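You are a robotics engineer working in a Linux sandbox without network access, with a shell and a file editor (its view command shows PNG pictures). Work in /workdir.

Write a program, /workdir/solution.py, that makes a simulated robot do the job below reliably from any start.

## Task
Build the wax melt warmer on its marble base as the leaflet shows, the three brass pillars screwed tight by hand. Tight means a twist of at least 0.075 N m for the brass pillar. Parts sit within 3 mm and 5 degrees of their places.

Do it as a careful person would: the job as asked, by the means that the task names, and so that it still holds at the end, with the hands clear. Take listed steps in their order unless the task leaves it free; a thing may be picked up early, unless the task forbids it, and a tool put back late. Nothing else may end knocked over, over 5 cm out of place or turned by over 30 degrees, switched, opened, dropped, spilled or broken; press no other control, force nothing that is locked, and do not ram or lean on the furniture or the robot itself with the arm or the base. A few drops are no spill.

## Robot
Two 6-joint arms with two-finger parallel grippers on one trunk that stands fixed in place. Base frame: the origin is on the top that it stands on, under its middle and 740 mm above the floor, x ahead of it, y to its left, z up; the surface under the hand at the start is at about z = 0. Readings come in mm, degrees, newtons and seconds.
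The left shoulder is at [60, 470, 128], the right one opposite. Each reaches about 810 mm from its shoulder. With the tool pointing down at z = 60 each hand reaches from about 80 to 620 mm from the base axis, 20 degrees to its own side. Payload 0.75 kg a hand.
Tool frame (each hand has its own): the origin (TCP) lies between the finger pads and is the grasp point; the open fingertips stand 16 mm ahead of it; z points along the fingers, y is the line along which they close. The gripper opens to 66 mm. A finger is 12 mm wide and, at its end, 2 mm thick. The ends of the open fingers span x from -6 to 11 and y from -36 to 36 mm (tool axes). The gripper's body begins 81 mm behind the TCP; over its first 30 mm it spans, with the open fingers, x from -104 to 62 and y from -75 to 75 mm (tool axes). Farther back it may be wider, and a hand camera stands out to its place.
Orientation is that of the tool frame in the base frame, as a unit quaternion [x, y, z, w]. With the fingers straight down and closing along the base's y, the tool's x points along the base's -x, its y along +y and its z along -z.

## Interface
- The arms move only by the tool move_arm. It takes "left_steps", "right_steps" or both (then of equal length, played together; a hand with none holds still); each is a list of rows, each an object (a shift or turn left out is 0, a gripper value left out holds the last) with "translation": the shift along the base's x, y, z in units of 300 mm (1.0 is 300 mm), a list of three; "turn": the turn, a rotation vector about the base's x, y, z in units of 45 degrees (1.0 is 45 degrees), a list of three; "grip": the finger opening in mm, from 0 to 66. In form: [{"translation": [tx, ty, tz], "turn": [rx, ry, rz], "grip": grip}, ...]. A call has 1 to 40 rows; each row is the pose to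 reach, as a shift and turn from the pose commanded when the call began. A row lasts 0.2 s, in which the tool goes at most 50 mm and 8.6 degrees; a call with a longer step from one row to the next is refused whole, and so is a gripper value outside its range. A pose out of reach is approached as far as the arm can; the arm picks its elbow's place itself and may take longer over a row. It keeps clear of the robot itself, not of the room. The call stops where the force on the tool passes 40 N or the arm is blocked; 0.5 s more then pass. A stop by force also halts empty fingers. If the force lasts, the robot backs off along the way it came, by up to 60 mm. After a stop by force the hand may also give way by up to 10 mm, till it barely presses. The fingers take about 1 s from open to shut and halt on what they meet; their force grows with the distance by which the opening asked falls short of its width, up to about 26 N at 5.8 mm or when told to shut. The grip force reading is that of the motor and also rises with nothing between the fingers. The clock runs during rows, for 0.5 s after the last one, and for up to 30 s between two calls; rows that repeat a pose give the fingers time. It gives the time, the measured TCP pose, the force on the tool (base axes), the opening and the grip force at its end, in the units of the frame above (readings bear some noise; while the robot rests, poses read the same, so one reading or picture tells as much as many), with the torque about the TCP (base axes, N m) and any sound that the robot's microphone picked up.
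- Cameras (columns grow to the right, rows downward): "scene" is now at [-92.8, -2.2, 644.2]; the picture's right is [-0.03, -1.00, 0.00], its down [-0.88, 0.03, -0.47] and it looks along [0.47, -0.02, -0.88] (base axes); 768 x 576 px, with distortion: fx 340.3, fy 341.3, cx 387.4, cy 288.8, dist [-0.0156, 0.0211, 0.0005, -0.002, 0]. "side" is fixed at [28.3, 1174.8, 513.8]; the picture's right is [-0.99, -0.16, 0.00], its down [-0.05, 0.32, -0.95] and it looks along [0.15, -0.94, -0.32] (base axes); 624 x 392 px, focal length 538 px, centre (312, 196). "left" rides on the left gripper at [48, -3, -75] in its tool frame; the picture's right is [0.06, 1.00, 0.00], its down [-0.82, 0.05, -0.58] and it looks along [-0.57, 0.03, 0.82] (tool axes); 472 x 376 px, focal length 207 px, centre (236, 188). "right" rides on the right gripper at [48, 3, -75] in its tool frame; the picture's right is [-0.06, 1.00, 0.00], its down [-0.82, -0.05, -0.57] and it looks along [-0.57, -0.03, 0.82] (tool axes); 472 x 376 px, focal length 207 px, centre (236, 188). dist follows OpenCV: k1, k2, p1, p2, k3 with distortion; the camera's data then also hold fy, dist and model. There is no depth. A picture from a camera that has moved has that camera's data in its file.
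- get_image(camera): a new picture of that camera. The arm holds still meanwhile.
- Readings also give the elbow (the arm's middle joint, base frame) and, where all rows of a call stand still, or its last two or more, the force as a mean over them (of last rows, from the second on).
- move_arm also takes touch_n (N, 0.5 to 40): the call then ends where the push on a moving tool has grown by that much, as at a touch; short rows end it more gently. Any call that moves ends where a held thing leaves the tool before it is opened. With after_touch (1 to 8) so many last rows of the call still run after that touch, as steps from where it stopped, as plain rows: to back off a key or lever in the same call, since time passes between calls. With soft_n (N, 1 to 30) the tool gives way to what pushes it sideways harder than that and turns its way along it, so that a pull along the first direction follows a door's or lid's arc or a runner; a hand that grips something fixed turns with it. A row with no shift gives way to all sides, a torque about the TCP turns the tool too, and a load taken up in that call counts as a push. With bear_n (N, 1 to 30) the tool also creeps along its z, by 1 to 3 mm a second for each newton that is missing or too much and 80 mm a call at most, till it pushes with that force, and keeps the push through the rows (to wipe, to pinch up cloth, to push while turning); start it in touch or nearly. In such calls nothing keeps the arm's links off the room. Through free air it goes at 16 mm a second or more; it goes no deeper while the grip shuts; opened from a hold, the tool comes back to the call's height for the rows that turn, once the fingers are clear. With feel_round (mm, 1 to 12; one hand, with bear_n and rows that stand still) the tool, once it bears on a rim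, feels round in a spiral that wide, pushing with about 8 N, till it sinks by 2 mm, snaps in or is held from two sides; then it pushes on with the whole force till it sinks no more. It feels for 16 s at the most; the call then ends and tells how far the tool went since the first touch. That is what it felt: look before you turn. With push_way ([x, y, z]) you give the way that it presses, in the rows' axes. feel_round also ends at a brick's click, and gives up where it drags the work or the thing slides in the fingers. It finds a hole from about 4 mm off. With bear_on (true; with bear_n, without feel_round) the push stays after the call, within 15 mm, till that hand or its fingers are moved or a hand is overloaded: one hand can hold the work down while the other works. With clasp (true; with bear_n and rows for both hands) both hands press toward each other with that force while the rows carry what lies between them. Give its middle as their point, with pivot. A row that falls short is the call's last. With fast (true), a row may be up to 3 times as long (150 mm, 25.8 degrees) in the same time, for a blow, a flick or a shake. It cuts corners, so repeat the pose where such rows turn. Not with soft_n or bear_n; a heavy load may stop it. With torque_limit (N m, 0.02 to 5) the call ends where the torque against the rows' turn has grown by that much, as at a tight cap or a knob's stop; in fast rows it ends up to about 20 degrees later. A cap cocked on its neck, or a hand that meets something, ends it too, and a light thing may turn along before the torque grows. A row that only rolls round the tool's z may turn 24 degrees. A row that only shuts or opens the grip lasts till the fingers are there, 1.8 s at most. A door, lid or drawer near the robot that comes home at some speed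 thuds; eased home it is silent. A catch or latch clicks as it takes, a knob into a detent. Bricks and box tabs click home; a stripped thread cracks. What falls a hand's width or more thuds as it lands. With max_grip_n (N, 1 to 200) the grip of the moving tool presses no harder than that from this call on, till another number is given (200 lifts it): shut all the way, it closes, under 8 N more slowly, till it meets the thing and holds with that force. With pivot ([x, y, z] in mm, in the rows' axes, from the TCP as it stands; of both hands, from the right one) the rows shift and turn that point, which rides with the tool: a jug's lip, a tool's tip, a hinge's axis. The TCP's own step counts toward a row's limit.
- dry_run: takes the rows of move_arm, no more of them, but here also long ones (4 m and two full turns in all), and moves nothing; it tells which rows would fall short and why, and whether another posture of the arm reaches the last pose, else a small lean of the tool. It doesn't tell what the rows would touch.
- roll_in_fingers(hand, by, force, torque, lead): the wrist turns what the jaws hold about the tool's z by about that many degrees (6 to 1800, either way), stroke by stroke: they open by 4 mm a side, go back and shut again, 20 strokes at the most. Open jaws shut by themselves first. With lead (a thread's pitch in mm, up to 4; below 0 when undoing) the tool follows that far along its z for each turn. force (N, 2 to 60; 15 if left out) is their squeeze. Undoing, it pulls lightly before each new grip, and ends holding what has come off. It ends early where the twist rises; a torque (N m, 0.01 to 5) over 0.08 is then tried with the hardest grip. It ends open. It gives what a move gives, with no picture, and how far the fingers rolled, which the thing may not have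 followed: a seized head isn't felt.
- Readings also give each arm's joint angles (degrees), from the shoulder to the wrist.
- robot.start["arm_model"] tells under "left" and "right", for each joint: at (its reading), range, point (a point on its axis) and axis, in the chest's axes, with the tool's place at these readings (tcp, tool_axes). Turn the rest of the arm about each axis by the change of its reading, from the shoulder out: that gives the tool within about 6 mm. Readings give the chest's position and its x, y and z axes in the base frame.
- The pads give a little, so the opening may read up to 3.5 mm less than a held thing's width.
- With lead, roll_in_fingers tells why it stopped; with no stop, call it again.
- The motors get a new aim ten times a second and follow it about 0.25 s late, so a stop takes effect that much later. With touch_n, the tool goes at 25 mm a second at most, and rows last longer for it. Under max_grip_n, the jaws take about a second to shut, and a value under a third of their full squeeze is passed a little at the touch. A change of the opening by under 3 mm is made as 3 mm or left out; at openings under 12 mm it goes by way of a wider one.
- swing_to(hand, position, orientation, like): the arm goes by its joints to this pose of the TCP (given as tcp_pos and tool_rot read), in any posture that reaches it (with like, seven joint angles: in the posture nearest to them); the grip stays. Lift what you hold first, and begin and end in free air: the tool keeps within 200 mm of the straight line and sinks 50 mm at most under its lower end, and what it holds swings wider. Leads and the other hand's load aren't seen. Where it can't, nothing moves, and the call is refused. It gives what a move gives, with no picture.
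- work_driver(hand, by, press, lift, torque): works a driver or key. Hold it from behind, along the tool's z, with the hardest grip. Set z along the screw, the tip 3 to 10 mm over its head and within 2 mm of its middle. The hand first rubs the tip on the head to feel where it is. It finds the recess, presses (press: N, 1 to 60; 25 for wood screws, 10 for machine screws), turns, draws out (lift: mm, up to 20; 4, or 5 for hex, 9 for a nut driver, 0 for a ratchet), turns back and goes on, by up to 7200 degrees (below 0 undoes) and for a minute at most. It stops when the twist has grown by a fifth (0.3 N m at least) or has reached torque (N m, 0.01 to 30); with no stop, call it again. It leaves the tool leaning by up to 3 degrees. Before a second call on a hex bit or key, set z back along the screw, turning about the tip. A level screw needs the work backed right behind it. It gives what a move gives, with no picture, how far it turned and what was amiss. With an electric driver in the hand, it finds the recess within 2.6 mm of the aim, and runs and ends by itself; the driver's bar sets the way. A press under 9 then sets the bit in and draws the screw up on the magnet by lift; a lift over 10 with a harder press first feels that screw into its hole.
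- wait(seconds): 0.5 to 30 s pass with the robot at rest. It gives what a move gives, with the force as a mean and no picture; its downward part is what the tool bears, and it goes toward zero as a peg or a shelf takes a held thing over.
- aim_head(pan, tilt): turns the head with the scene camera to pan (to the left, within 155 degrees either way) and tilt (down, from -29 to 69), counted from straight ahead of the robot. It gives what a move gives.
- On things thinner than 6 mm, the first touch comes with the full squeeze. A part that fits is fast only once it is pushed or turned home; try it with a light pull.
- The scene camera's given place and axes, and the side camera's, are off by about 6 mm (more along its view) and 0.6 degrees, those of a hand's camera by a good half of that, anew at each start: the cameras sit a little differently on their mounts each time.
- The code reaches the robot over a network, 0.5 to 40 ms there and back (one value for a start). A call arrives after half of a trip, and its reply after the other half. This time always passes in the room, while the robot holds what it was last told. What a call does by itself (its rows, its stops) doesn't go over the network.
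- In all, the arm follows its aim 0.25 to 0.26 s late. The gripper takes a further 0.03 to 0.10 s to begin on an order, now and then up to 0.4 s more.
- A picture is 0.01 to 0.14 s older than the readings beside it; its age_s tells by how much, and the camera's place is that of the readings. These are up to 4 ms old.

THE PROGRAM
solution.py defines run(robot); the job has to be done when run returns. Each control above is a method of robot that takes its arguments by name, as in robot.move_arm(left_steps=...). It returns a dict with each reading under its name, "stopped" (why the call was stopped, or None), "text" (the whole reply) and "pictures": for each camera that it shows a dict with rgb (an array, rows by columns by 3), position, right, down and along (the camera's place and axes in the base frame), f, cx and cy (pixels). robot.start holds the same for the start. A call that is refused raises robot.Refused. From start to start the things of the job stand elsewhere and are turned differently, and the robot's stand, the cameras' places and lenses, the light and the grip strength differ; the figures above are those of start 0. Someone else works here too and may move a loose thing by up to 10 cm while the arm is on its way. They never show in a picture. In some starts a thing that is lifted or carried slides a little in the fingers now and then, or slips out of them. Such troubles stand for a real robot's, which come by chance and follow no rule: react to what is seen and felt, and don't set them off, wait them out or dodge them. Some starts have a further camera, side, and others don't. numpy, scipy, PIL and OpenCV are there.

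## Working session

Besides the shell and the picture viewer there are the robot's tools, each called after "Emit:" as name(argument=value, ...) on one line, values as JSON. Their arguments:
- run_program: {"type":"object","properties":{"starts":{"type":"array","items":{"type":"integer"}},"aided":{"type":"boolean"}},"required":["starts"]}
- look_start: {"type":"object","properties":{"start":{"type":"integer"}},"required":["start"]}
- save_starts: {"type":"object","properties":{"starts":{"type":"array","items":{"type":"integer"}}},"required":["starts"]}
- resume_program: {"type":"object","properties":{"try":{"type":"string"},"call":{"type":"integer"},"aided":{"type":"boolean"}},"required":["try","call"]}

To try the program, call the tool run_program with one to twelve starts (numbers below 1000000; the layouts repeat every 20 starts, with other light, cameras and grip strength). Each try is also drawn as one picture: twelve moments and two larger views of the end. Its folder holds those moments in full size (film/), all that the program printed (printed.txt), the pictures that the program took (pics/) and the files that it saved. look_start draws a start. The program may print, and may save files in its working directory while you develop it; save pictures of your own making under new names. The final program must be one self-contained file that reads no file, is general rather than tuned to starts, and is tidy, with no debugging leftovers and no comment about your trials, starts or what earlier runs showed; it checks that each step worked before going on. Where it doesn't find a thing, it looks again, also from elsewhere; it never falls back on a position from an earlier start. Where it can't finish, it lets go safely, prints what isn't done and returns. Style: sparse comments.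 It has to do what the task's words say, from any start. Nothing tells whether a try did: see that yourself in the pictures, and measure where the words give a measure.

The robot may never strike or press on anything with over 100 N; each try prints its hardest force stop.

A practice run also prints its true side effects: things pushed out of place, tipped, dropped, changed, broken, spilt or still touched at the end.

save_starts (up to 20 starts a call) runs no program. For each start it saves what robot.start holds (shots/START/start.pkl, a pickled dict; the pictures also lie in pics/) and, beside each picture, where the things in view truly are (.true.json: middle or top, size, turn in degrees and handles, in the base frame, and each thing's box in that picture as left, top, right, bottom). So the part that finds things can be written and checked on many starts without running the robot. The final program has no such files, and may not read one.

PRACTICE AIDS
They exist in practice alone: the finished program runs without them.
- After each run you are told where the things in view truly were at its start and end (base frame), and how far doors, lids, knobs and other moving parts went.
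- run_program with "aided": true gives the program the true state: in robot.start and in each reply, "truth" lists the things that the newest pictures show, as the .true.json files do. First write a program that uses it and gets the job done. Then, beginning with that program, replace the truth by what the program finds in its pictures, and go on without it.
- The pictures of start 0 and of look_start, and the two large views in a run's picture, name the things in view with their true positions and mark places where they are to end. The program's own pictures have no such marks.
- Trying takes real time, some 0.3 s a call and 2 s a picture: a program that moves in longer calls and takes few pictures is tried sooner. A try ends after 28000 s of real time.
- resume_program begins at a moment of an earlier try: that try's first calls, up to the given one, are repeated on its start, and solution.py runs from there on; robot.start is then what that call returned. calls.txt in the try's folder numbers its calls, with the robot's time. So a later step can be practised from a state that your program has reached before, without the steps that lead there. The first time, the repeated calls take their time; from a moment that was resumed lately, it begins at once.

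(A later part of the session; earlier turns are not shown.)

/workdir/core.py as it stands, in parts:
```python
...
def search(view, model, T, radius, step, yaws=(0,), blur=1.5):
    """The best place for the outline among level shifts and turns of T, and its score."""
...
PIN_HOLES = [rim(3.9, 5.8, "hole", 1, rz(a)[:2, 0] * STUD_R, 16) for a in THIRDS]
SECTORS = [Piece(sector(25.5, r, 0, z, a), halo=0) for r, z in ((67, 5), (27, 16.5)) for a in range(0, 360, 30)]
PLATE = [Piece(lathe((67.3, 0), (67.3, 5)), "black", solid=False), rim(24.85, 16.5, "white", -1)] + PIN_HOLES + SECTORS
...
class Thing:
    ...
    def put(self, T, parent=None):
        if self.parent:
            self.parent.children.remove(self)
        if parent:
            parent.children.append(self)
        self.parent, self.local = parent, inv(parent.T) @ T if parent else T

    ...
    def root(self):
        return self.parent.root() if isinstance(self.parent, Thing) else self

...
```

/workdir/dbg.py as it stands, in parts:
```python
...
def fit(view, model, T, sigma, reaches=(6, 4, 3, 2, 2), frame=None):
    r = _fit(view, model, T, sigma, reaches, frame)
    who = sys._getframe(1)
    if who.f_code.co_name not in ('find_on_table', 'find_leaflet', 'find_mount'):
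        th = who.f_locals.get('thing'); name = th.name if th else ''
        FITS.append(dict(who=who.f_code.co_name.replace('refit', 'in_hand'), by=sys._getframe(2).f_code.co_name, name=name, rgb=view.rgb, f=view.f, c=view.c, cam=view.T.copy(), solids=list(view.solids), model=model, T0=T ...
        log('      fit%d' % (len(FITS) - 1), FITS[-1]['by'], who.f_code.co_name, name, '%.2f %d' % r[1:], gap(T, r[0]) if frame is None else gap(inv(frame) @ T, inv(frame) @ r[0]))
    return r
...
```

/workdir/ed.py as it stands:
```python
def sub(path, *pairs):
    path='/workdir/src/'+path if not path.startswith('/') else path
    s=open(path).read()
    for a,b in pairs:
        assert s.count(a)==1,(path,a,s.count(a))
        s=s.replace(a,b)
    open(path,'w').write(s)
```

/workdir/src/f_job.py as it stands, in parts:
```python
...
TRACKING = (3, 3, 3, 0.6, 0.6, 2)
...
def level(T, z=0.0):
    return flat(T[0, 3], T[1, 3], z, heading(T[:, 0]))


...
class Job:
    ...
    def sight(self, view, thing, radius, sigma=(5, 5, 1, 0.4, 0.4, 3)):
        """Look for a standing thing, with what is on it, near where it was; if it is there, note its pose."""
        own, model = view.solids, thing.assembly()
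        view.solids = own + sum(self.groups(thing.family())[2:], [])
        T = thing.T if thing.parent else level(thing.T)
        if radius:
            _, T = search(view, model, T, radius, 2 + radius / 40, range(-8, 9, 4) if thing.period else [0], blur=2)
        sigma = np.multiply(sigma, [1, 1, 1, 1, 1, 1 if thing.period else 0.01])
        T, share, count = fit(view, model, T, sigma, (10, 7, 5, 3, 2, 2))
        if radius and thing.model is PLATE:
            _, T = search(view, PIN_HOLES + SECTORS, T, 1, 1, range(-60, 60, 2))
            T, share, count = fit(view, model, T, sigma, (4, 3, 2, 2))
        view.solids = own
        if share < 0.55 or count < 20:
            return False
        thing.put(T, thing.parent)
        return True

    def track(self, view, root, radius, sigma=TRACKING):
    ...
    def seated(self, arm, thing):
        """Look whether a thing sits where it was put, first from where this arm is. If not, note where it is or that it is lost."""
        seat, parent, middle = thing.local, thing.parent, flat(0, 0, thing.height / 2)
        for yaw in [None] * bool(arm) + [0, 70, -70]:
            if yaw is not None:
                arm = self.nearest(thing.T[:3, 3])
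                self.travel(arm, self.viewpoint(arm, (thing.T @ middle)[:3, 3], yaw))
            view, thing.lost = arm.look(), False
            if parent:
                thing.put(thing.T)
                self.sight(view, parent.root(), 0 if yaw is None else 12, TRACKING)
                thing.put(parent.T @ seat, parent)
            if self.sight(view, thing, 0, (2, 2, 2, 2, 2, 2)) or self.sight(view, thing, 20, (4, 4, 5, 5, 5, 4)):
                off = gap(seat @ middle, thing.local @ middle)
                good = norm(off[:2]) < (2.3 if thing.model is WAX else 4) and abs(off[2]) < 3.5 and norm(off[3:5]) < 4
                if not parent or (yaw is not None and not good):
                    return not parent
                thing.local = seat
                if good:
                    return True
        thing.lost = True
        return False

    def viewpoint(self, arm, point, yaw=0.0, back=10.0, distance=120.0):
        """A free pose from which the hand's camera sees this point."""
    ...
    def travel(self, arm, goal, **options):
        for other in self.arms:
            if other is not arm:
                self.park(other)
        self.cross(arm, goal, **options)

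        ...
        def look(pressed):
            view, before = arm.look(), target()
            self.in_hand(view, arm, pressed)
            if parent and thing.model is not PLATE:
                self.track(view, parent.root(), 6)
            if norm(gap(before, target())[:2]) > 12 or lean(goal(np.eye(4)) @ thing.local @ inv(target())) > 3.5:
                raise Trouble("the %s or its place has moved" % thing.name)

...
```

```bash
cd /workdir && sed -n 325,385p src/f_job.py; cat src/e_scene.py src/d_arm.py
```

```text
            return np.inf
        gaps = np.min([room.gaps(raised(T, dz), balls) for dz in (0, 20, 40)], 0)
        if gaps.min() < (6 if thing.model is PANE else 1):
            return np.inf
        roll, far = abs(ik(arm.shoulder, T)[5]), max(0, stretch(arm.shoulder, raised(T, lift)) - 540)
        stops = sum(norm(gap(S, T)[:2]) < 30 and norm(gap(S, T)[3:]) < 20 for S in arm.stops)
        return 0.2 * (np.maximum(0, 16 - gaps) ** 2).sum() + 0.05 * roll + 0.15 * far + 0.01 * max(0, far - 20) ** 2 + 25 * stops

    def grasps(self, thing):
        """Each way (effort, arm, grasp) to take a thing."""
        if thing.parent in self.arms:
            yield 0, thing.parent, inv(thing.local)
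            return
        room, balls = Room(self.groups([thing, thing.parent])), hand_balls(open_width(thing))
        for tilt in (8, 14, 20) if thing.model is PANE else (0, 8, -8, 15, -15, 22, 30, 38):
            for arm in self.arms:
                for direction in (0, 180) if thing.period == 180 else np.arange(0, 360, 15) - heading(thing.T[:, 0]):
                    grasp = grasp_of(thing.grip, direction, tilt)
                    T = level(thing.T, thing.T[2, 3]) @ grasp
                    awkward = max(tilt, -2 * tilt)
                    if thing.model is PLATE:
                        awkward += max(0, 20 - abs(wrap(direction - 60, 120)))  # its holes would be out of the camera's sight
                    yield awkward + self.effort(arm, thing, T, 22 if thing.parent else 10, room, balls), arm, grasp

    def plan(self, thing, parent, seats):
        """The best (effort, arm, grasp, seat) to take a thing to one of these seats on its parent, or on the table."""
        room, balls = Room(self.groups([thing, parent])), hand_balls(min(66, thing.width + 6))
        best, known = (np.inf, None, None, None), {}
        for taking, arm, grasp in self.grasps(thing):
            for seat in seats if taking < best[0] else ():
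                T = (parent.T @ seat if parent else seat) @ grasp
                key = (arm, *T.round(1).flat)
                if key not in known:
                    known[key] = self.effort(arm, thing, T, 16, room, balls)
                if taking + known[key] < best[0]:
                    best = (taking + known[key], arm, grasp, seat)
        return best

    # -- Taking and setting down --

    def approach(self, arm, thing, grasp, opening):
        """Bring the open fingers round a thing."""
        planned, clear = thing.T, thing.height - apply(grasp, UP * 16)[2] + 8

        def goal(dz):
            return self.lifted(arm, level(thing.T, thing.T[2, 3]) @ grasp, dz)

        for radius in (45, 12, 12):
            self.travel(arm, goal(clear + 18), grip=opening)
            before = thing.T
            self.track(arm.look(), thing.root(), radius, (5, 5, 1, 0.4, 0.4, 3))
            moved = gap(planned, thing.T)
            if norm(moved[:3]) > 15 or abs(moved[5]) > 8:
                raise Trouble("the %s has moved" % thing.name)
            if norm(gap(before, thing.T)[:2]) < 4:
                break
        if opening < thing.width + 12:
            arm.move(goal(clear), speed=70)
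            arm.settle(goal(clear), apply(goal(clear), UP * 16), 1.0, 3)
        arm.move(goal(10), goal(0), speed=70)
        arm.settle(goal(0), apply(goal(0), UP * 8), 1.0, 4)


# ---- The table as the head camera sees it ----

CELL = 3.0
TABLE = np.stack(np.meshgrid(np.arange(60, 690, CELL), np.arange(-560, 560, CELL), [0.0], indexing="ij"), -1)[:, :, 0]


def find_leaflet(view):
    _, T = max((search(view, LEAFLET, flat(520, y), 150, 5, range(-16, 17, 4), blur=2.5) for y in (-100, 50, 200)),
               key=lambda found: found[0])
    return fit(view, LEAFLET, T, [10, 10, 0.1, 0.01, 0.01, 4])[0]


def open_table(view):
    """The cells of the table that no known thing covers in this picture."""
    covered = np.zeros(view.rgb.shape[:2], np.uint8)
    for piece, T in view.solids:
        cv2.fillConvexPoly(covered, silhouette(view, apply(T, piece.P))[1].round().astype(np.int32), 1)
    uv = view.pixels(TABLE)
    return view.framed(uv) & (sample(cv2.dilate(covered, np.ones((5, 5))).astype(np.float32), uv) == 0)


def table_colours(view, free):
    """Log brightness, red over green and green over blue of each cell, against the bare table's."""
    logs = np.log(cv2.GaussianBlur(view.rgb.astype(np.float32), (0, 0), 0.7) + 12)
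    r, g, b = (sample(logs[..., c], view.pixels(TABLE)) for c in range(3))
    colours = np.stack([(r + g + b) / 3, r - g, g - b], -1)
    return colours - np.median(colours[free], 0)


def find_on_table(view, thing):
    """The best match for a thing among the spots that have its colour and size, with its score."""
    free = open_table(view)
    off = (table_colours(view, free) - thing.colour) / ([0.25, 0.05, 0.05] + abs(thing.colour) * [0, 0.25, 0.15])
    alike = (np.exp(-(off ** 2).sum(-1) / 2) * free).astype(np.float32)
    width = thing.size / CELL
    spots = cv2.GaussianBlur(alike, (0, 0), 0.6 * width) - cv2.GaussianBlur(alike, (0, 0), 1.5 * width)
    peaks = np.argwhere((spots == cv2.dilate(spots, np.ones((13, 13)))) & (spots > max(0.03, 0.25 * spots.max())))
    strength = spots[tuple(peaks.T)]
    model, best = thing.assembly(), (0.0, None)
    for i in np.argsort(-strength)[:4]:
        spot = TABLE[tuple(peaks[i])]
        spot = spot + (view.T[:3, 3] - spot) * min(thing.height, 18) / view.T[2, 3]
        _, T = search(view, model, flat(*spot[:2]), 57 if thing.period else 18, 3, thing.yaws(6))
        T = fit(view, model, T, [4, 4, 0.1, 0.01, 0.01, 4 if thing.period else 0.01], (3, 2, 2))[0]
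        score = search(view, model, T, 0, 1, blur=1.0)[0] * min(1.0, strength[i] / 0.25) ** 0.5
        score *= 0.5 ** sum(norm(T[:2, 3] - p) < 30 for p in thing.not_at)
        best = max(best, (score, T), key=lambda found: found[0])
    return best


def make_things():
    wood, white = (-0.75, 0.19, 0.14), (0.08, -0.08, -0.18)
    things = dict(base=Thing("marble base", BASE, white, 70, 120),
                  stand=Thing("pane stand", STAND, wood, 50, 180),
                  block=Thing("pillar block", BLOCK, wood, 25, 180),
                  plate=Thing("top plate", PLATE, (-0.96, -0.1, -0.24), 68, 120, width=55.5, grip=23),
                  holder=Thing("teal holder", HOLDER, (-0.45, -0.62, -0.23), 23, width=46, grip=26),
                  light=Thing("night light", LIGHT, (-0.45, 0.75, -0.11), 18, width=38, grip=24.5, force=10),
                  dish=Thing("melt dish", DISH, white, 30, width=60, grip=25),
                  wax=Thing("wax melt", WAX, (-0.2, 0.21, -0.73), 17, width=33, grip=26.5, force=10))
    for hole, slot in zip(HOLES, SLOTS):
        Thing("brass pillar", PILLAR, (-0.4, 0.2, 0.6), 8, width=14, grip=75).put(hole, things["block"])
        Thing("amber pane", PANE, (-0.6, 0.47, 0.45), 30, 180, width=3, grip=62).put(slot, things["stand"])
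    return things


# ---- Arms ----

MOUNTS = dict(left=pose(rot([-28.08, -26.47, 83.62]), [47.75, -2.9, -75.21]),
              right=pose(rot([-26.84, -28.56, 90.19]), [48.01, 3.11, -75.19]))


class Trouble(Exception):
    """Something went wrong that may be put right."""


class Failure(Exception):
    """The job cannot go on."""


class Arm:
    """An arm whose joint offsets and camera mount are measured, and whose joint friction is fed forward."""

    def __init__(self, robot, side):
        self.robot, self.side = robot, side
        self.sign = 1 if side == "left" else -1
        self.shoulder = np.array([60.0, 470.0 * self.sign, 128.0])
        self.offset, self.mount, self.finger_mount = np.zeros(6), MOUNTS[side], MOUNTS[side]
        self.width = np.array([0.3, 1.1, 0.72, 0.15, 0.24, 0.25])
        self.bias, self.way = np.zeros(6), np.zeros(6)
        self.children, self.stops = [], []
        self.parked, self.adrift, self.shut = False, True, False
        self.read(robot.start)
        self.command = self.q + self.band(self.q)[0]
        self.find_mount(robot.start["pictures"][side])

    def read(self, reply):
        q = np.array(reply[self.side + "_joint angles"])[[0, 1, 3, 4, 5, 6]]
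        q = q * ([-1, 1, 1, -1, 1, -1] if self.side == "left" else 1)
        J = jacobian(self.shoulder, q)[:3]
        miss = reply[self.side + "_tcp_pos"] - fk(self.shoulder, q)[:3, 3]
        self.q = q + J.T @ np.linalg.solve(J @ J.T + np.eye(3), miss)
        self.opening = reply[self.side + "_opening"]
        self.reply = reply

    @property
    def T(self):
        return fk(self.shoulder, self.q + self.offset)

    def azimuth(self, p):
        return heading(p[:2] - self.shoulder[:2])

    def aim(self, p, yaw=0.0, tilt=0.0):
        """The tool at p, turned by yaw from the arm's own direction and tilted to point away from the shoulder."""
        return pose(rz(self.azimuth(p)) @ ry(-tilt) @ rz(yaw) @ DOWN, p)

    def reaches(self, T, margin=0.0):
        q = ik(self.shoulder, T)
        return (stretch(self.shoulder, T) < REACH - margin and self.inward(q) < INWARD and -95 < q[1] < 66
                and q[2] < 165 and abs(q[3]) < 100 and 10 < q[4] < 121 and abs(q[5]) < 160)

    def inward(self, q):
        return (self.offset[0] - q[0]) * self.sign

    def holds(self, thing):
        return max(0.9, thing.width - 4.5) < self.opening < thing.width + 2.5

    def eased(self, T, pivot=None):
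        """T, tilted about a point as far as it takes to reach it."""
        pivot = T[:3, 3] if pivot is None else pivot
        for _ in range(60):
            q = ik(self.shoulder, T)
            far, across = stretch(self.shoulder, T) > REACH or q[4] > 121, self.inward(q) > INWARD
            if not (far or across):
                break
            R = rot(rz(self.azimuth(pivot)) @ [-self.sign * int(across), -int(far), 0])
            T = pose(R, pivot - R @ pivot) @ T
        return T

    def polar(self, T):
        """Radius, azimuth and height of the tool, then its tilt (two numbers) and roll in the arm's plane."""
        p, a = T[:3, 3], self.azimuth(T[:3, 3])
        R = rz(-a) @ T[:3, :3] @ DOWN
        swing = np.cross(UP, R[:, 2])
        swing *= heading([R[2, 2], norm(swing)]) / max(norm(swing), 1e-12)
        return np.r_[norm(p[:2] - self.shoulder[:2]), a, p[2], swing[:2], heading((rot(-swing) @ R)[:, 0])]

    def between(self, start, goal, shares):
        a, b = self.polar(start), self.polar(goal)
        return [pose(rz(w[1]) @ rot([w[3], w[4], 0]) @ rz(w[5]) @ DOWN, np.r_[self.shoulder[:2], w[2]] + rz(w[1])[:, 0] * w[0])
                for w in a + np.outer(shares, b - a)]

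    def path(self, start, goal, speed):
        length = max(norm(goal[:3, 3] - start[:3, 3]), norm((self.polar(goal) - self.polar(start))[3:]) * 3.5)
        n = int(max(2, np.ceil(length / speed * 7.5), min(6, np.sqrt(length) * 1.3)))
        t = np.arange(1, n + 1) / n
        return self.between(start, goal, t * t * (3 - 2 * t))

    def band(self, q):
        """Middle and half width of each joint's dead band between command and rest."""
        load = np.sin(np.radians(q[1] + CRANK)) + 0.55 * np.sin(np.radians(q[1] + q[2]))
        return self.bias + [0, -1.1 * load, 0, 0, 0, 0], self.width * [1, 0.9 + abs(load), 1, 1, 1, 1] / 2

    def anchor(self):
        """Give an absolute pose, so that the commanded one is known exactly from here on."""
        self.bias, self.adrift = np.zeros(6), False
        self.command = self.q + self.band(self.q)[0]
        T = fk(self.shoulder, self.command)
        with suppress(self.robot.Refused):
            self.read(self.robot.swing_to(hand=self.side, position=list(T[:3, 3]), like=self.reply[self.side + "_joint angles"],
                                          orientation=list(Rotation.from_matrix(T[:3, :3]).as_quat())))

    def send(self, commands, hold=2, grip=None, **options):
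        """Play joint commands as rows. False if they end at the torque limit; any other stop is trouble."""
        chain = [self.command]
        for b in commands:
            a = chain[-1]
            step = gap(fk(self.shoulder, a), fk(self.shoulder, b))
            n = int(max(norm(step[:3]) / 45, norm(step[3:]) / 7.5) if (a[:5] != b[:5]).any() else abs(b[5] - a[5]) / 23) + 1
            chain += [a + (b - a) * (i + 1) / n for i in range(n - 1)] + [b]
        chain += chain[-1:] * hold
        while len(chain) > 1:
            steps = [gap(fk(self.shoulder, chain[0]), fk(self.shoulder, q)) for q in chain[1:41]]
            n = next((i for i, d in enumerate(steps) if norm(d[3:]) > 155), len(steps))
            rows = [dict(translation=list(d[:3] / 300), turn=list(d[3:] / 45)) for d in steps[:n]]
            if grip is not None:
                rows[0]["grip"], self.shut = float(grip), grip == 0
            lead = chain[0] - self.q
            self.read(self.robot.move_arm(**{self.side + "_steps": rows}, **options))
            chain, why = chain[n:], self.reply["stopped"] or "out of reach" * ("out of reach" in self.reply["text"])
            self.command = self.q + lead if why else chain[0]
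            self.adrift |= bool(why)
            if why and "torque grew" in why:
                return False
            if why:
                raise Trouble(why)
        return True

    def move(self, *goals, speed=150, **options):
        return self.follow([T for a, b in zip((self.T, *goals), goals) for T in self.path(a, b, speed)], **options)

    def follow(self, poses, free=True, **options):
        """Go through these poses, each joint led by its dead band; in free air, learn where the bands lie."""
        aim, way, self.parked = self.q.copy(), self.way.copy(), False
        middle, half = self.band(aim)
        slack, run, commands = np.clip(self.command - aim - middle, -half, half), np.zeros(6), []
        for T in poses:
            q = ik(self.shoulder, T) - self.offset
            middle, half = self.band(q)
            go, sense = abs(q - aim) > 0.04, np.sign(q - aim)
            run[go & (sense != way)] = 0
            run[go] += abs(q - aim)[go]
            way[go], aim[go] = sense[go], q[go]
            slack = np.where(go, way * half, slack)
            commands.append(aim + middle + slack)
        self.way = way
        done = self.send(commands, **options)
        if free:
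            middle, half = self.band(self.q)
            lead, slid = self.command - middle - self.q, (run > 0) & (run - (aim - self.q) * way > 0.06)
            miss = lead - np.where(slid, way * half, np.clip(lead, -half, half))
            self.bias = self.bias + miss - 0.55 * np.clip(miss, -0.4, 0.4)
        return done

    def roll(self, angle, step=22.0, **options):
        angles = np.linspace(self.command[5], angle, int(abs(angle - self.command[5]) / step) + 2)[1:]
        return self.send([np.r_[self.command[:5], a] for a in angles], hold=0, **options)

    def relax(self, press, **options):
        """Command the middle of the dead bands, so that shaking leaves the arm where it is; press leans it downward."""
        middle, half = self.band(self.q)
        self.send([self.q + middle + half * [0, press, 0, 0, 0, 0]], **options)

    def settle(self, goal, point, tolerance, tries=5):
        """Correct until a point that rides with the tool is that close, sideways, to where the goal puts it."""
        local = apply(inv(goal), point)
        for attempt in range(tries + 1):
            miss = apply(self.T, local) - point
            if attempt == tries or (norm(miss[:2]) < tolerance and abs(miss[2]) < 2 + tolerance and norm(gap(self.T, goal)[3:]) < 1.5):
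                return attempt
            self.move(goal, speed=40)

    def grip(self, opening, force=200):
        for again in range(6):
            before = self.opening
            self.send([self.command], hold=0, grip=opening, max_grip_n=force)
            if abs(self.opening - opening) < 0.8 or (again and abs(self.opening - before) < 0.4):
                break

    def look(self):
        view = View(self.robot.get_image(camera=self.side)["pictures"][self.side], self.T @ self.mount)
        view.solids = solids(fingers(self.opening), self.T)
        return view

    def find_mount(self, picture):
        """The open fingers in the hand's picture tell where its camera sits."""
        view, model = View(picture, self.mount), finger_edges(self.opening)
        _, T = max((search(view, model, flat(0, 0, z), 8, 1, blur=3) for z in range(-8, 9, 2)), key=lambda r: r[0])
        T, share, _ = fit(view, model, T, [4, 4, 4, 0.4, 0.4, 0.4], (8, 6, 4, 3, 2, 2))
        if share > 0.4:
            self.mount = self.finger_mount = inv(T) @ self.mount


def calibrate(arms, sightings):
    """Fit joint offsets and mounts to (arm, joint angles, base in the camera's frame). Gives the base and the worst miss."""
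    doubt = np.tile([1.2, 1.5, 2, 2.5, 2.5, 2.5, 0.5, 0.5, 0.5, 0.25, 0.25, 0.25], len(arms))

    def misses(x):
        base, own = flat(x[-3], x[-2], 0, x[-1]), dict(zip(arms, x[:-3].reshape(-1, 12)))
        return np.concatenate([gap(base, fk(arm.shoulder, q + own[arm][:6]) @ nudge(arm.finger_mount, own[arm][6:]) @ seen)
                               / [0.5, 0.5, 0.8, 0.4, 0.4, 0.25] for arm, q, seen in sightings] + [x[:-3] / doubt])

    arm, q, seen = sightings[0]
    first = fk(arm.shoulder, q) @ arm.mount @ seen
    x = least_squares(misses, np.r_[0 * doubt, first[:2, 3], heading(first[:, 0])], loss="soft_l1", f_scale=2).x
    for arm, own in zip(arms, x[:-3].reshape(-1, 12)):
        arm.offset, arm.mount = own[:6], nudge(arm.finger_mount, own[6:])
    return flat(x[-3], x[-2], 0, x[-1]), abs(misses(x)).max()
```

```bash
cd /workdir && cat src/a_kin.py dbg.py dev.py build.sh ed.py t23.py; ls; ls tries 2>/dev/null | tail -20
```

```text
import copy
from contextlib import suppress

import cv2
import numpy as np
from scipy.ndimage import map_coordinates
from scipy.optimize import least_squares
from scipy.spatial import ConvexHull
from scipy.spatial.transform import Rotation

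# Lengths are in mm, angles in degrees, poses are 4x4 matrices in the robot's base frame.

UP = np.array([0.0, 0.0, 1.0])
DOWN = np.diag([-1.0, 1.0, -1.0])
UPPER, FORE, HAND, CRANK = 305.85, 300.0, 199.7, 11.23
REACH, INWARD = 599.0, 75.0
norm = np.linalg.norm


def rot(v):
    return cv2.Rodrigues(np.radians(np.array(v, float)))[0]


def rotvec(R):
    v = np.array([R[2, 1] - R[1, 2], R[0, 2] - R[2, 0], R[1, 0] - R[0, 1]]) / 2
    if np.trace(R) < -0.9:
        return Rotation.from_matrix(R).as_rotvec(degrees=True)
    return v * heading([(np.trace(R) - 1) / 2, norm(v)]) / max(norm(v), 1e-15)


def rz(a):
    return rot([0, 0, a])


def ry(a):
    return rot([0, a, 0])


def pose(R, p):
    T = np.eye(4)
    T[:3, :3], T[:3, 3] = R, p
    return T


def flat(x, y, z=0.0, yaw=0.0):
    return pose(rz(yaw), [x, y, z])


def inv(T):
    return pose(T[:3, :3].T, -T[:3, :3].T @ T[:3, 3])


def apply(T, P):
    return np.asarray(P, float) @ T[:3, :3].T + T[:3, 3]


def gap(A, B):
    """Shift and turn, in base axes, that take pose A to pose B."""
    return np.r_[B[:3, 3] - A[:3, 3], rotvec(B[:3, :3] @ A[:3, :3].T)]


def nudge(T, d):
    return pose(rot(d[3:6]) @ T[:3, :3], T[:3, 3] + d[:3])


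def raised(T, dz):
    return flat(0, 0, dz) @ T


def wrap(a, period=360.0):
    return (a + period / 2) % period - period / 2


def heading(v):
    return np.degrees(np.arctan2(v[1], v[0]))


def lean(T):
    return np.degrees(np.arccos(min(1.0, abs(T[2, 2]))))


def fk(shoulder, q):
    A = rz(q[0])
    p = shoulder + A @ ry(q[1] + CRANK)[:, 2] * UPPER
    A = A @ ry(q[1] + q[2])
    p = p + A[:, 2] * FORE
    A = A @ rz(q[3]) @ ry(q[4]) @ rz(q[5])
    return pose(A, p + A[:, 2] * HAND)


def stretch(shoulder, T):
    return norm(T[:3, 3] - T[:3, 2] * HAND - shoulder)


def ik(shoulder, T):
    w = T[:3, 3] - T[:3, 2] * HAND - shoulder
    bend = np.arccos(np.clip((w @ w - UPPER ** 2 - FORE ** 2) / (2 * UPPER * FORE), -1, 0.98))
    lift = heading([UPPER + FORE * np.cos(bend), FORE * np.sin(bend)])
    q0, q1, q2 = heading(w), heading([w[2], norm(w[:2])]) - lift - CRANK, np.degrees(bend) + CRANK
    W = (rz(q0) @ ry(q1 + q2)).T @ T[:3, :3]
    return np.array([q0, q1, q2, heading(W[:, 2]), heading([W[2, 2], norm(W[:2, 2])]), heading([-W[2, 0], W[2, 1]])])


def jacobian(shoulder, q):
    T = fk(shoulder, q)
    return np.array([gap(T, fk(shoulder, q + d)) for d in np.eye(6) * 0.02]).T / 0.02


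import pickle, sys
np.set_printoptions(suppress=True, linewidth=200, precision=1)
LOG = open('log.txt', 'w')
def log(*a): print(*a, file=LOG, flush=True)
def say(*a): log(*a); print(*a)
FITS, _fit, _send, _look = [], fit, Arm.send, Arm.look
def fit(view, model, T, sigma, reaches=(6, 4, 3, 2, 2), frame=None):
    r = _fit(view, model, T, sigma, reaches, frame)
    who = sys._getframe(1)
    if who.f_code.co_name not in ('find_on_table', 'find_leaflet', 'find_mount'):
        th = who.f_locals.get('thing'); name = th.name if th else ''
        FITS.append(dict(who=who.f_code.co_name.replace('refit', 'in_hand'), by=sys._getframe(2).f_code.co_name, name=name, rgb=view.rgb, f=view.f, c=view.c, cam=view.T.copy(), solids=list(view.solids), model=model, T0=T, T=r[0], sigma=sigma, frame=frame, share=r[1], count=r[2]))
        log('      fit%d' % (len(FITS) - 1), FITS[-1]['by'], who.f_code.co_name, name, '%.2f %d' % r[1:], gap(T, r[0]) if frame is None else gap(inv(frame) @ T, inv(frame) @ r[0]))
    return r
def dump():
    import gzip
    class P(pickle.Pickler):
        def reducer_override(s, o):
            if isinstance(o, Piece): return dict, (dict(o.__dict__, pid=id(o)),)
            return NotImplemented
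    with gzip.open('fits.pkl.gz', 'wb', 1) as f: P(f).dump(FITS)
    pickle.dump(MOVES, open('moves.pkl', 'wb'))
MOVES = []
def _logsend(self, commands, **o):
    c0, q0 = self.command.copy(), self.q.copy()
    try: return _send(self, commands, **o)
    finally:
        MOVES.append(dict(side=self.side, c0=c0, q0=q0, commands=np.array(commands), q=self.q.copy(), offset=self.offset.copy(), o=o, held=len(self.children), t=self.reply['time'], who=sys._getframe(3).f_code.co_name, force=self.reply[self.side + '_ft_force'], torque=self.reply[self.side + '_wrist_torque'], opening=self.opening))
        snd = {k: v for k, v in self.reply.items() if 'sound' in k or 'heard' in k}
        if any(snd.values()): say('  SOUND', now(self), snd)
Arm.send = _logsend
class Count:
    def __init__(s, robot, n=0): s.robot, s.n, s.start, s.Refused, s.last = robot, n, robot.start, robot.Refused, robot.start
    def __getattr__(s, name):
        def call(**k):
            s.last = getattr(s.robot, name)(**k); s.n += 1
            return s.last
        return call
def checkpoint(J, tag):
    owners = J.all + J.arms
    st = dict(n=J.robot.n, things=[(owners.index(t.parent) if t.parent else None, t.local, t.lost) for t in J.all],
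              arms=[{k: v for k, v in a.__dict__.items() if k not in ('robot', 'children')} for a in J.arms],
              job=dict(leaflet=J.leaflet, head_shift=J.head_shift))
    pickle.dump(st, open('ck_%s.pkl' % tag, 'wb')); log('CK', tag, J.robot.n)
def restore(robot, path):
    st = pickle.load(open(path, 'rb'))
    class Dummy:
        start = pickle.load(open('/workdir/shots/0/start.pkl', 'rb'))
    J = Job(Dummy); J.robot = Count(robot, st['n']); owners = J.all + J.arms
    for a, d in zip(J.arms, st['arms']): d.pop('width'); a.__dict__.update(d); a.robot = J.robot
    for t in J.all: t.children = []
    for t, (p, L, *lost) in zip(J.all, st['things']):
        t.parent, t.local, t.lost = None if p is None else owners[p], L, any(lost)
        if t.parent: t.parent.children.append(t)
    J.__dict__.update(st['job'])
    return J
def trace(cls, name, post):
    f = getattr(cls, name)
    def g(self, *a, **k):
        r = f(self, *a, **k); post(self, r, *a, **k); return r
    setattr(cls, name, g)
def now(a): return 't%d c%d f%d' % (a.reply['time'], a.robot.n, len(FITS))
HOPS = []
trace(Job, 'pick', lambda J, r, arm, thing, grasp: log(' pick', now(arm), arm.side[0], thing.name, 'tilt %d' % round(lean(grasp)), 'open', arm.opening, gap(inv(grasp), thing.local)))
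trace(Job, 'place', lambda J, r, arm, thing, parent, seat, depth: log(' place', now(arm), thing.name))
_move = Arm.move
def _m(self, *g, **k):
    r = _move(self, *g, **k); fr = sys._getframe(1)
    if fr.f_code.co_name == 'place' and k.get('free') is False:
        L = fr.f_locals; log('   down', L['aside'], L['dz'], gap(np.eye(4), inv(L['target']()) @ L['thing'].T), self.reply[self.side+'_ft_force'])
        if L['dz'] == presses(L['thing'], L['depth'])[0][0]: HOPS.append(L['thing'].name.split()[-1][:3])
    return r
Arm.move = _m
_inh = Job.in_hand
def _i(self, view, arm, pressed):
    t = arm.children[0]; before = t.local
    _inh(self, view, arm, pressed); g = gap(before, t.local)
    if norm(g[:3]) > 3 or norm(g[3:]) > 2.5: say('  SLID', now(arm), arm.children[0].name, g)
Job.in_hand = _i
_cs = crown_shift
def crown_shift(view, pillar, across):
    r = _cs(view, pillar, across); log('      crown', r, '%.2f' % np.corrcoef(pillar.crown, view.relief(apply(pillar.T @ flat(0, 0, r), CROWN)))[0, 1]); return r
def _seated(J, r, arm, thing):
    f = FITS[-1]; log(' seated', r, thing.name, '%.2f' % f['share'], gap(f['T0'], f['T']))
trace(Job, 'seated', _seated)
def _twist(arm, r, *a, **k):
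    if 'torque_limit' in k: log('   twist', now(arm), arm.side[0], 'tilt %d' % lean(arm.T), k['torque_limit'], 'by %.0f' % (arm.q[5] - arm.q5), 'STOP' if not r else '', arm.opening)
    arm.q5 = arm.q[5]
trace(Arm, 'roll', _twist); trace(Arm, 'follow', _twist)
TURNS = []
trace(Job, 'screw', lambda J, r, pillar: (TURNS.append(round(pillar.turned)), log(' screwed', pillar.turned, J.base.T[:2, 3], '%.1f' % heading(J.base.T[:, 0]))))
trace(Job, 'find', lambda J, r, thing: say('  FOUND', thing.name, thing.T[:3, 3], thing.parent and thing.parent.name))
_rec = Job.recover
def _r(self):
    a = max(self.arms, key=lambda a: a.reply['time'])
    say('  TROUBLE', now(a), str(sys.exc_info()[1])[:110], a.opening, a.T[:3, 3]); log(a.reply['text']); _rec(self)
Job.recover = _r
RESUME = None
def run(robot):
    J = restore(robot, '/workdir/runs/%s/ck_%d.pkl' % RESUME) if RESUME else Job(Count(robot))
    try:
        for i, (name, step) in enumerate(J.steps()):
            if RESUME and i < RESUME[1]: continue
            if i: checkpoint(J, i)
            step()
            if not i: log([a.offset for a in J.arms], J.head_shift, [t.name for t in J.all if t.lost])
    except Failure as e: say('FAILURE', name, e)
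    finally:
        try: J.finish()
        finally: print(' '.join(HOPS), TURNS); dump()
from core import *
import pickle, json, glob, time
from mont import mont
np.set_printoptions(suppress=True,linewidth=200,precision=2)
def draw(view, items, k=3, crop=True, pad=15, flip=True, label=None):
    im = cv2.resize(view.rgb[..., ::-1], None, fx=k, fy=k, interpolation=cv2.INTER_CUBIC)
    U=[]
    for model,T in items:
        for p,P,n in outline(view, model, T):
            for u in view.pixels(apply(T,P)):
                cv2.circle(im, tuple(((u + .5) * k - .5).round().astype(int).tolist()), 1 if k>1.5 else 0, (255, 0, 0) if p.tint not in('black','teal','purple') else (0,0,255), -1); U.append(u)
    if crop and U:
        U=np.array(U); a=(np.maximum((U.min(0)-pad)*k,0)).astype(int); b=((U.max(0)+pad)*k).astype(int)
        im=im[a[1]:b[1],a[0]:b[0]]
    im=np.ascontiguousarray(im[::-1, ::-1] if flip else im)
    if label: cv2.putText(im,label,(3,12),0,0.45,(0,0,255),1)
    return im
class Fake:
    def __init__(s,st): s.start=st
def start(s): return pickle.load(open(f'shots/{s}/start.pkl','rb'))
def truth(s):
    out=[]
    for f in glob.glob(f'shots/{s}/pics/000_*.true.json'):
        for t in json.load(open(f))['things']:
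            if not any(o['name']==t['name'] and o['centre']==t['centre'] for o in out): out.append(t)
    return out
def loadfits(run):
    import gzip
    F=pickle.load(gzip.open(glob.glob(f'runs/{run}*/fits.pkl.gz')[0]))
    memo={}
    def pc(d):
        if id(d) not in memo:
            p=Piece.__new__(Piece); p.__dict__.update(d); memo[id(d)]=p
        return memo[id(d)]
    for e in F:
        v=View.__new__(View); v.rgb,v.f,v.c,v.T,v.maps=e['rgb'],e['f'],e['c'],e['cam'],{}
        v.solids=[(pc(p),T) for p,T in e['solids']]; e['view']=v; e['model']=[pc(p) for p in e['model']]
    return F
def show(run,idx,cols=4,k=2,crop=True,out='v/a.png',scale=1,pad=25):
    F=loadfits(run) if isinstance(run,str) else run
    cv2.imwrite(out,mont([draw(F[i]['view'],[(F[i]['model'],F[i]['T'])],k=k,crop=crop,pad=pad,label=f"{i} {F[i]['who']} {F[i]['share']:.2f}") for i in idx],cols,scale))
#!/bin/sh
cd /workdir
cat src/*.py > core.py
cat core.py "$@" > solution.py
def sub(path, *pairs):
    path='/workdir/src/'+path if not path.startswith('/') else path
    s=open(path).read()
    for a,b in pairs:
        assert s.count(a)==1,(path,a,s.count(a))
        s=s.replace(a,b)
    open(path,'w').write(s)
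from dev import *
import sys
def marks(e,k=2,T=None,label=''):
    v=e['view']; T=e['T'] if T is None else T
    im=cv2.resize(v.rgb[...,::-1],None,fx=k,fy=k,interpolation=cv2.INTER_CUBIC); U=[]
    for p,P,n in outline(v,e['model'],T):
        uv=v.pixels(apply(T,P)); o,s=edges(v,p.tint,uv,n,np.full(len(P),2.0))
        for u,a,b in zip(uv,o,s):
            cv2.circle(im,tuple(((u+.5)*k-.5).round().astype(int).tolist()),1,(255,0,0) if b>0.03 and abs(a)<1.3 else (0,0,255),-1); U.append(u)
    if U:
        U=np.array(U); a=(np.maximum((U.min(0)-15)*k,0)).astype(int); b=((U.max(0)+15)*k).astype(int); im=im[a[1]:b[1],a[0]:b[0]]
    im=np.ascontiguousarray(im[::-1,::-1]); cv2.putText(im,label+' %.2f'%e['share'],(3,12),0,0.45,(0,0,255),1); return im
if __name__=='__main__':
    ims=[]; C={}
    for a in sys.argv[2:]:
        r,i=a.split(':')
        if r not in C: C[r]=loadfits(r)
        ims.append(marks(C[r][int(i)],label=a[4:]))
    cv2.imwrite('v/a.png',mont(ims,int(sys.argv[1]),1))
base_fit.pkl
build.sh
core.py
dbg.py
dev.py
e1.py
e2.py
e3.py
e4.py
e5.py
e6.py
e7.py
e8.py
e9.py
ed.py
geo.py
geo_base.py
geo_fing.py
kinfit.py
log.txt
mont.py
old
pics
runs
shots
solution.py
src
src_v1
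start0
t1.py
t10.py
t11.py
t12.py
t13.py
t14.py
t15.py
t16.py
t17.py
t18.py
t19.py
t2.py
t20.py
t21.py
t22.py
t23.py
t24.py
t25.py
t26.py
t27.py
t28.py
t29.py
t3.py
t30.py
t31.py
t32.py
t33.py
t34.py
t35.py
t36.py
t37.py
t38.py
t39.py
t4.py
t40.py
t41.py
t42.py
t43.py
t44.py
t45.py
t46.py
t47.py
t48.py
t49.py
t5.py
t6.py
t7.py
t8.py
t9.py
trk.py
v
v1.py
```

```bash
cd /workdir && cat > e10.py <<'EOF'
from ed import sub
sub('f_job.py',
('''        T = thing.T if thing.parent else level(thing.T)
        if radius:
            _, T = search(view, model, T, radius, 2 + radius / 40, range(-8, 9, 4) if thing.period else [0], blur=2)
        sigma = np.multiply(sigma, [1, 1, 1, 1, 1, 1 if thing.period else 0.01])
        T, share, count = fit(view, model, T, sigma, (10, 7, 5, 3, 2, 2))
        if radius and thing.model is PLATE:
            _, T = search(view, PIN_HOLES + SECTORS, T, 1, 1, range(-60, 60, 2))
            T, share, count = fit(view, model, T, sigma, (4, 3, 2, 2))
        view.solids = own
        if share < 0.55 or count < 20:
            return False
        thing.put(T, thing.parent)
        return True
''',
'''        last = thing.T if thing.parent else level(thing.T)
        sigma = np.multiply(sigma, [1, 1, 1, 1, 1, 1 if thing.period else 0.01])
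        best = (0.55, None)
        for reach in sorted({min(radius, r) for r in (12, 25, 60)}):
            T = last
            if reach:
                _, T = search(view, model, T, reach, 2 + reach / 40, range(-8, 9, 4) if thing.period else [0], blur=2)
            T, share, count = fit(view, model, T, sigma, (10, 7, 5, 3, 2, 2))
            if reach and thing.model is PLATE:
                _, T = search(view, PIN_HOLES + SECTORS, T, 1, 1, range(-60, 60, 2))
                T, share, count = fit(view, model, T, sigma, (4, 3, 2, 2))
            if share > best[0] and count >= 20:
                best = (share + 0.02, T)
        view.solids = own
        if best[1] is not None:
            thing.put(best[1], thing.parent)
        return best[1] is not None
'''),
('''                self.travel(arm, self.viewpoint(arm, (thing.T @ middle)[:3, 3], yaw))
            view, thing.lost = arm.look(), False
            if parent:
                thing.put(thing.T)
                self.sight(view, parent.root(), 0 if yaw is None else 12, TRACKING)
                thing.put(parent.T @ seat, parent)
''',
'''                self.travel(arm, self.viewpoint(arm, (thing.T @ middle)[:3, 3], yaw, distance=75))
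            view, thing.lost, local = arm.look(), False, thing.local
            if parent:
                thing.put(thing.T)
                self.sight(view, parent.root(), 0 if yaw is None else 12, TRACKING)
                thing.put(parent.T @ local, parent)
'''),
('''                thing.local = seat
                if good:
                    return True
''',
'''                if good:
                    thing.local = seat
                    return True
'''))
EOF
python3 e10.py && ./build.sh dbg.py && python3 -c "import core" && sed -n 1,60p t49.py
```

```text
from dev import *
F=loadfits('028_start34')
ims=[]
for i in (32,33,36):
    e=F[i]; v=e['view']; print(i,e['T0'][:2,3],heading(e['T0'][:,0]))
    s,T=search(v,e['model'],flat(221,-157,0,-86),12,2,range(-8,9,2),blur=2); print(' true',s,T[:2,3],heading(T[:,0]), search(v,e['model'],e['T0'],0,1,blur=2)[0])
    T2,sh,c=fit(v,e['model'],T,(5,5,1,.4,.4,3),(10,7,5,3,2,2)); print(sh,c,T2[:3,3])
    ims.append(draw(v,[(e['model'],T2)],k=1.5,crop=False))
    m=v.tint('wood'); ims.append(cv2.cvtColor(cv2.resize(np.clip((m-np.median(m))*300+100,0,255).astype(np.uint8),None,fx=1.5,fy=1.5)[::-1,::-1].copy(),cv2.COLOR_GRAY2BGR))
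cv2.imwrite('v/a.png',mont(ims[:2]+ims[4:5],3,1))
```

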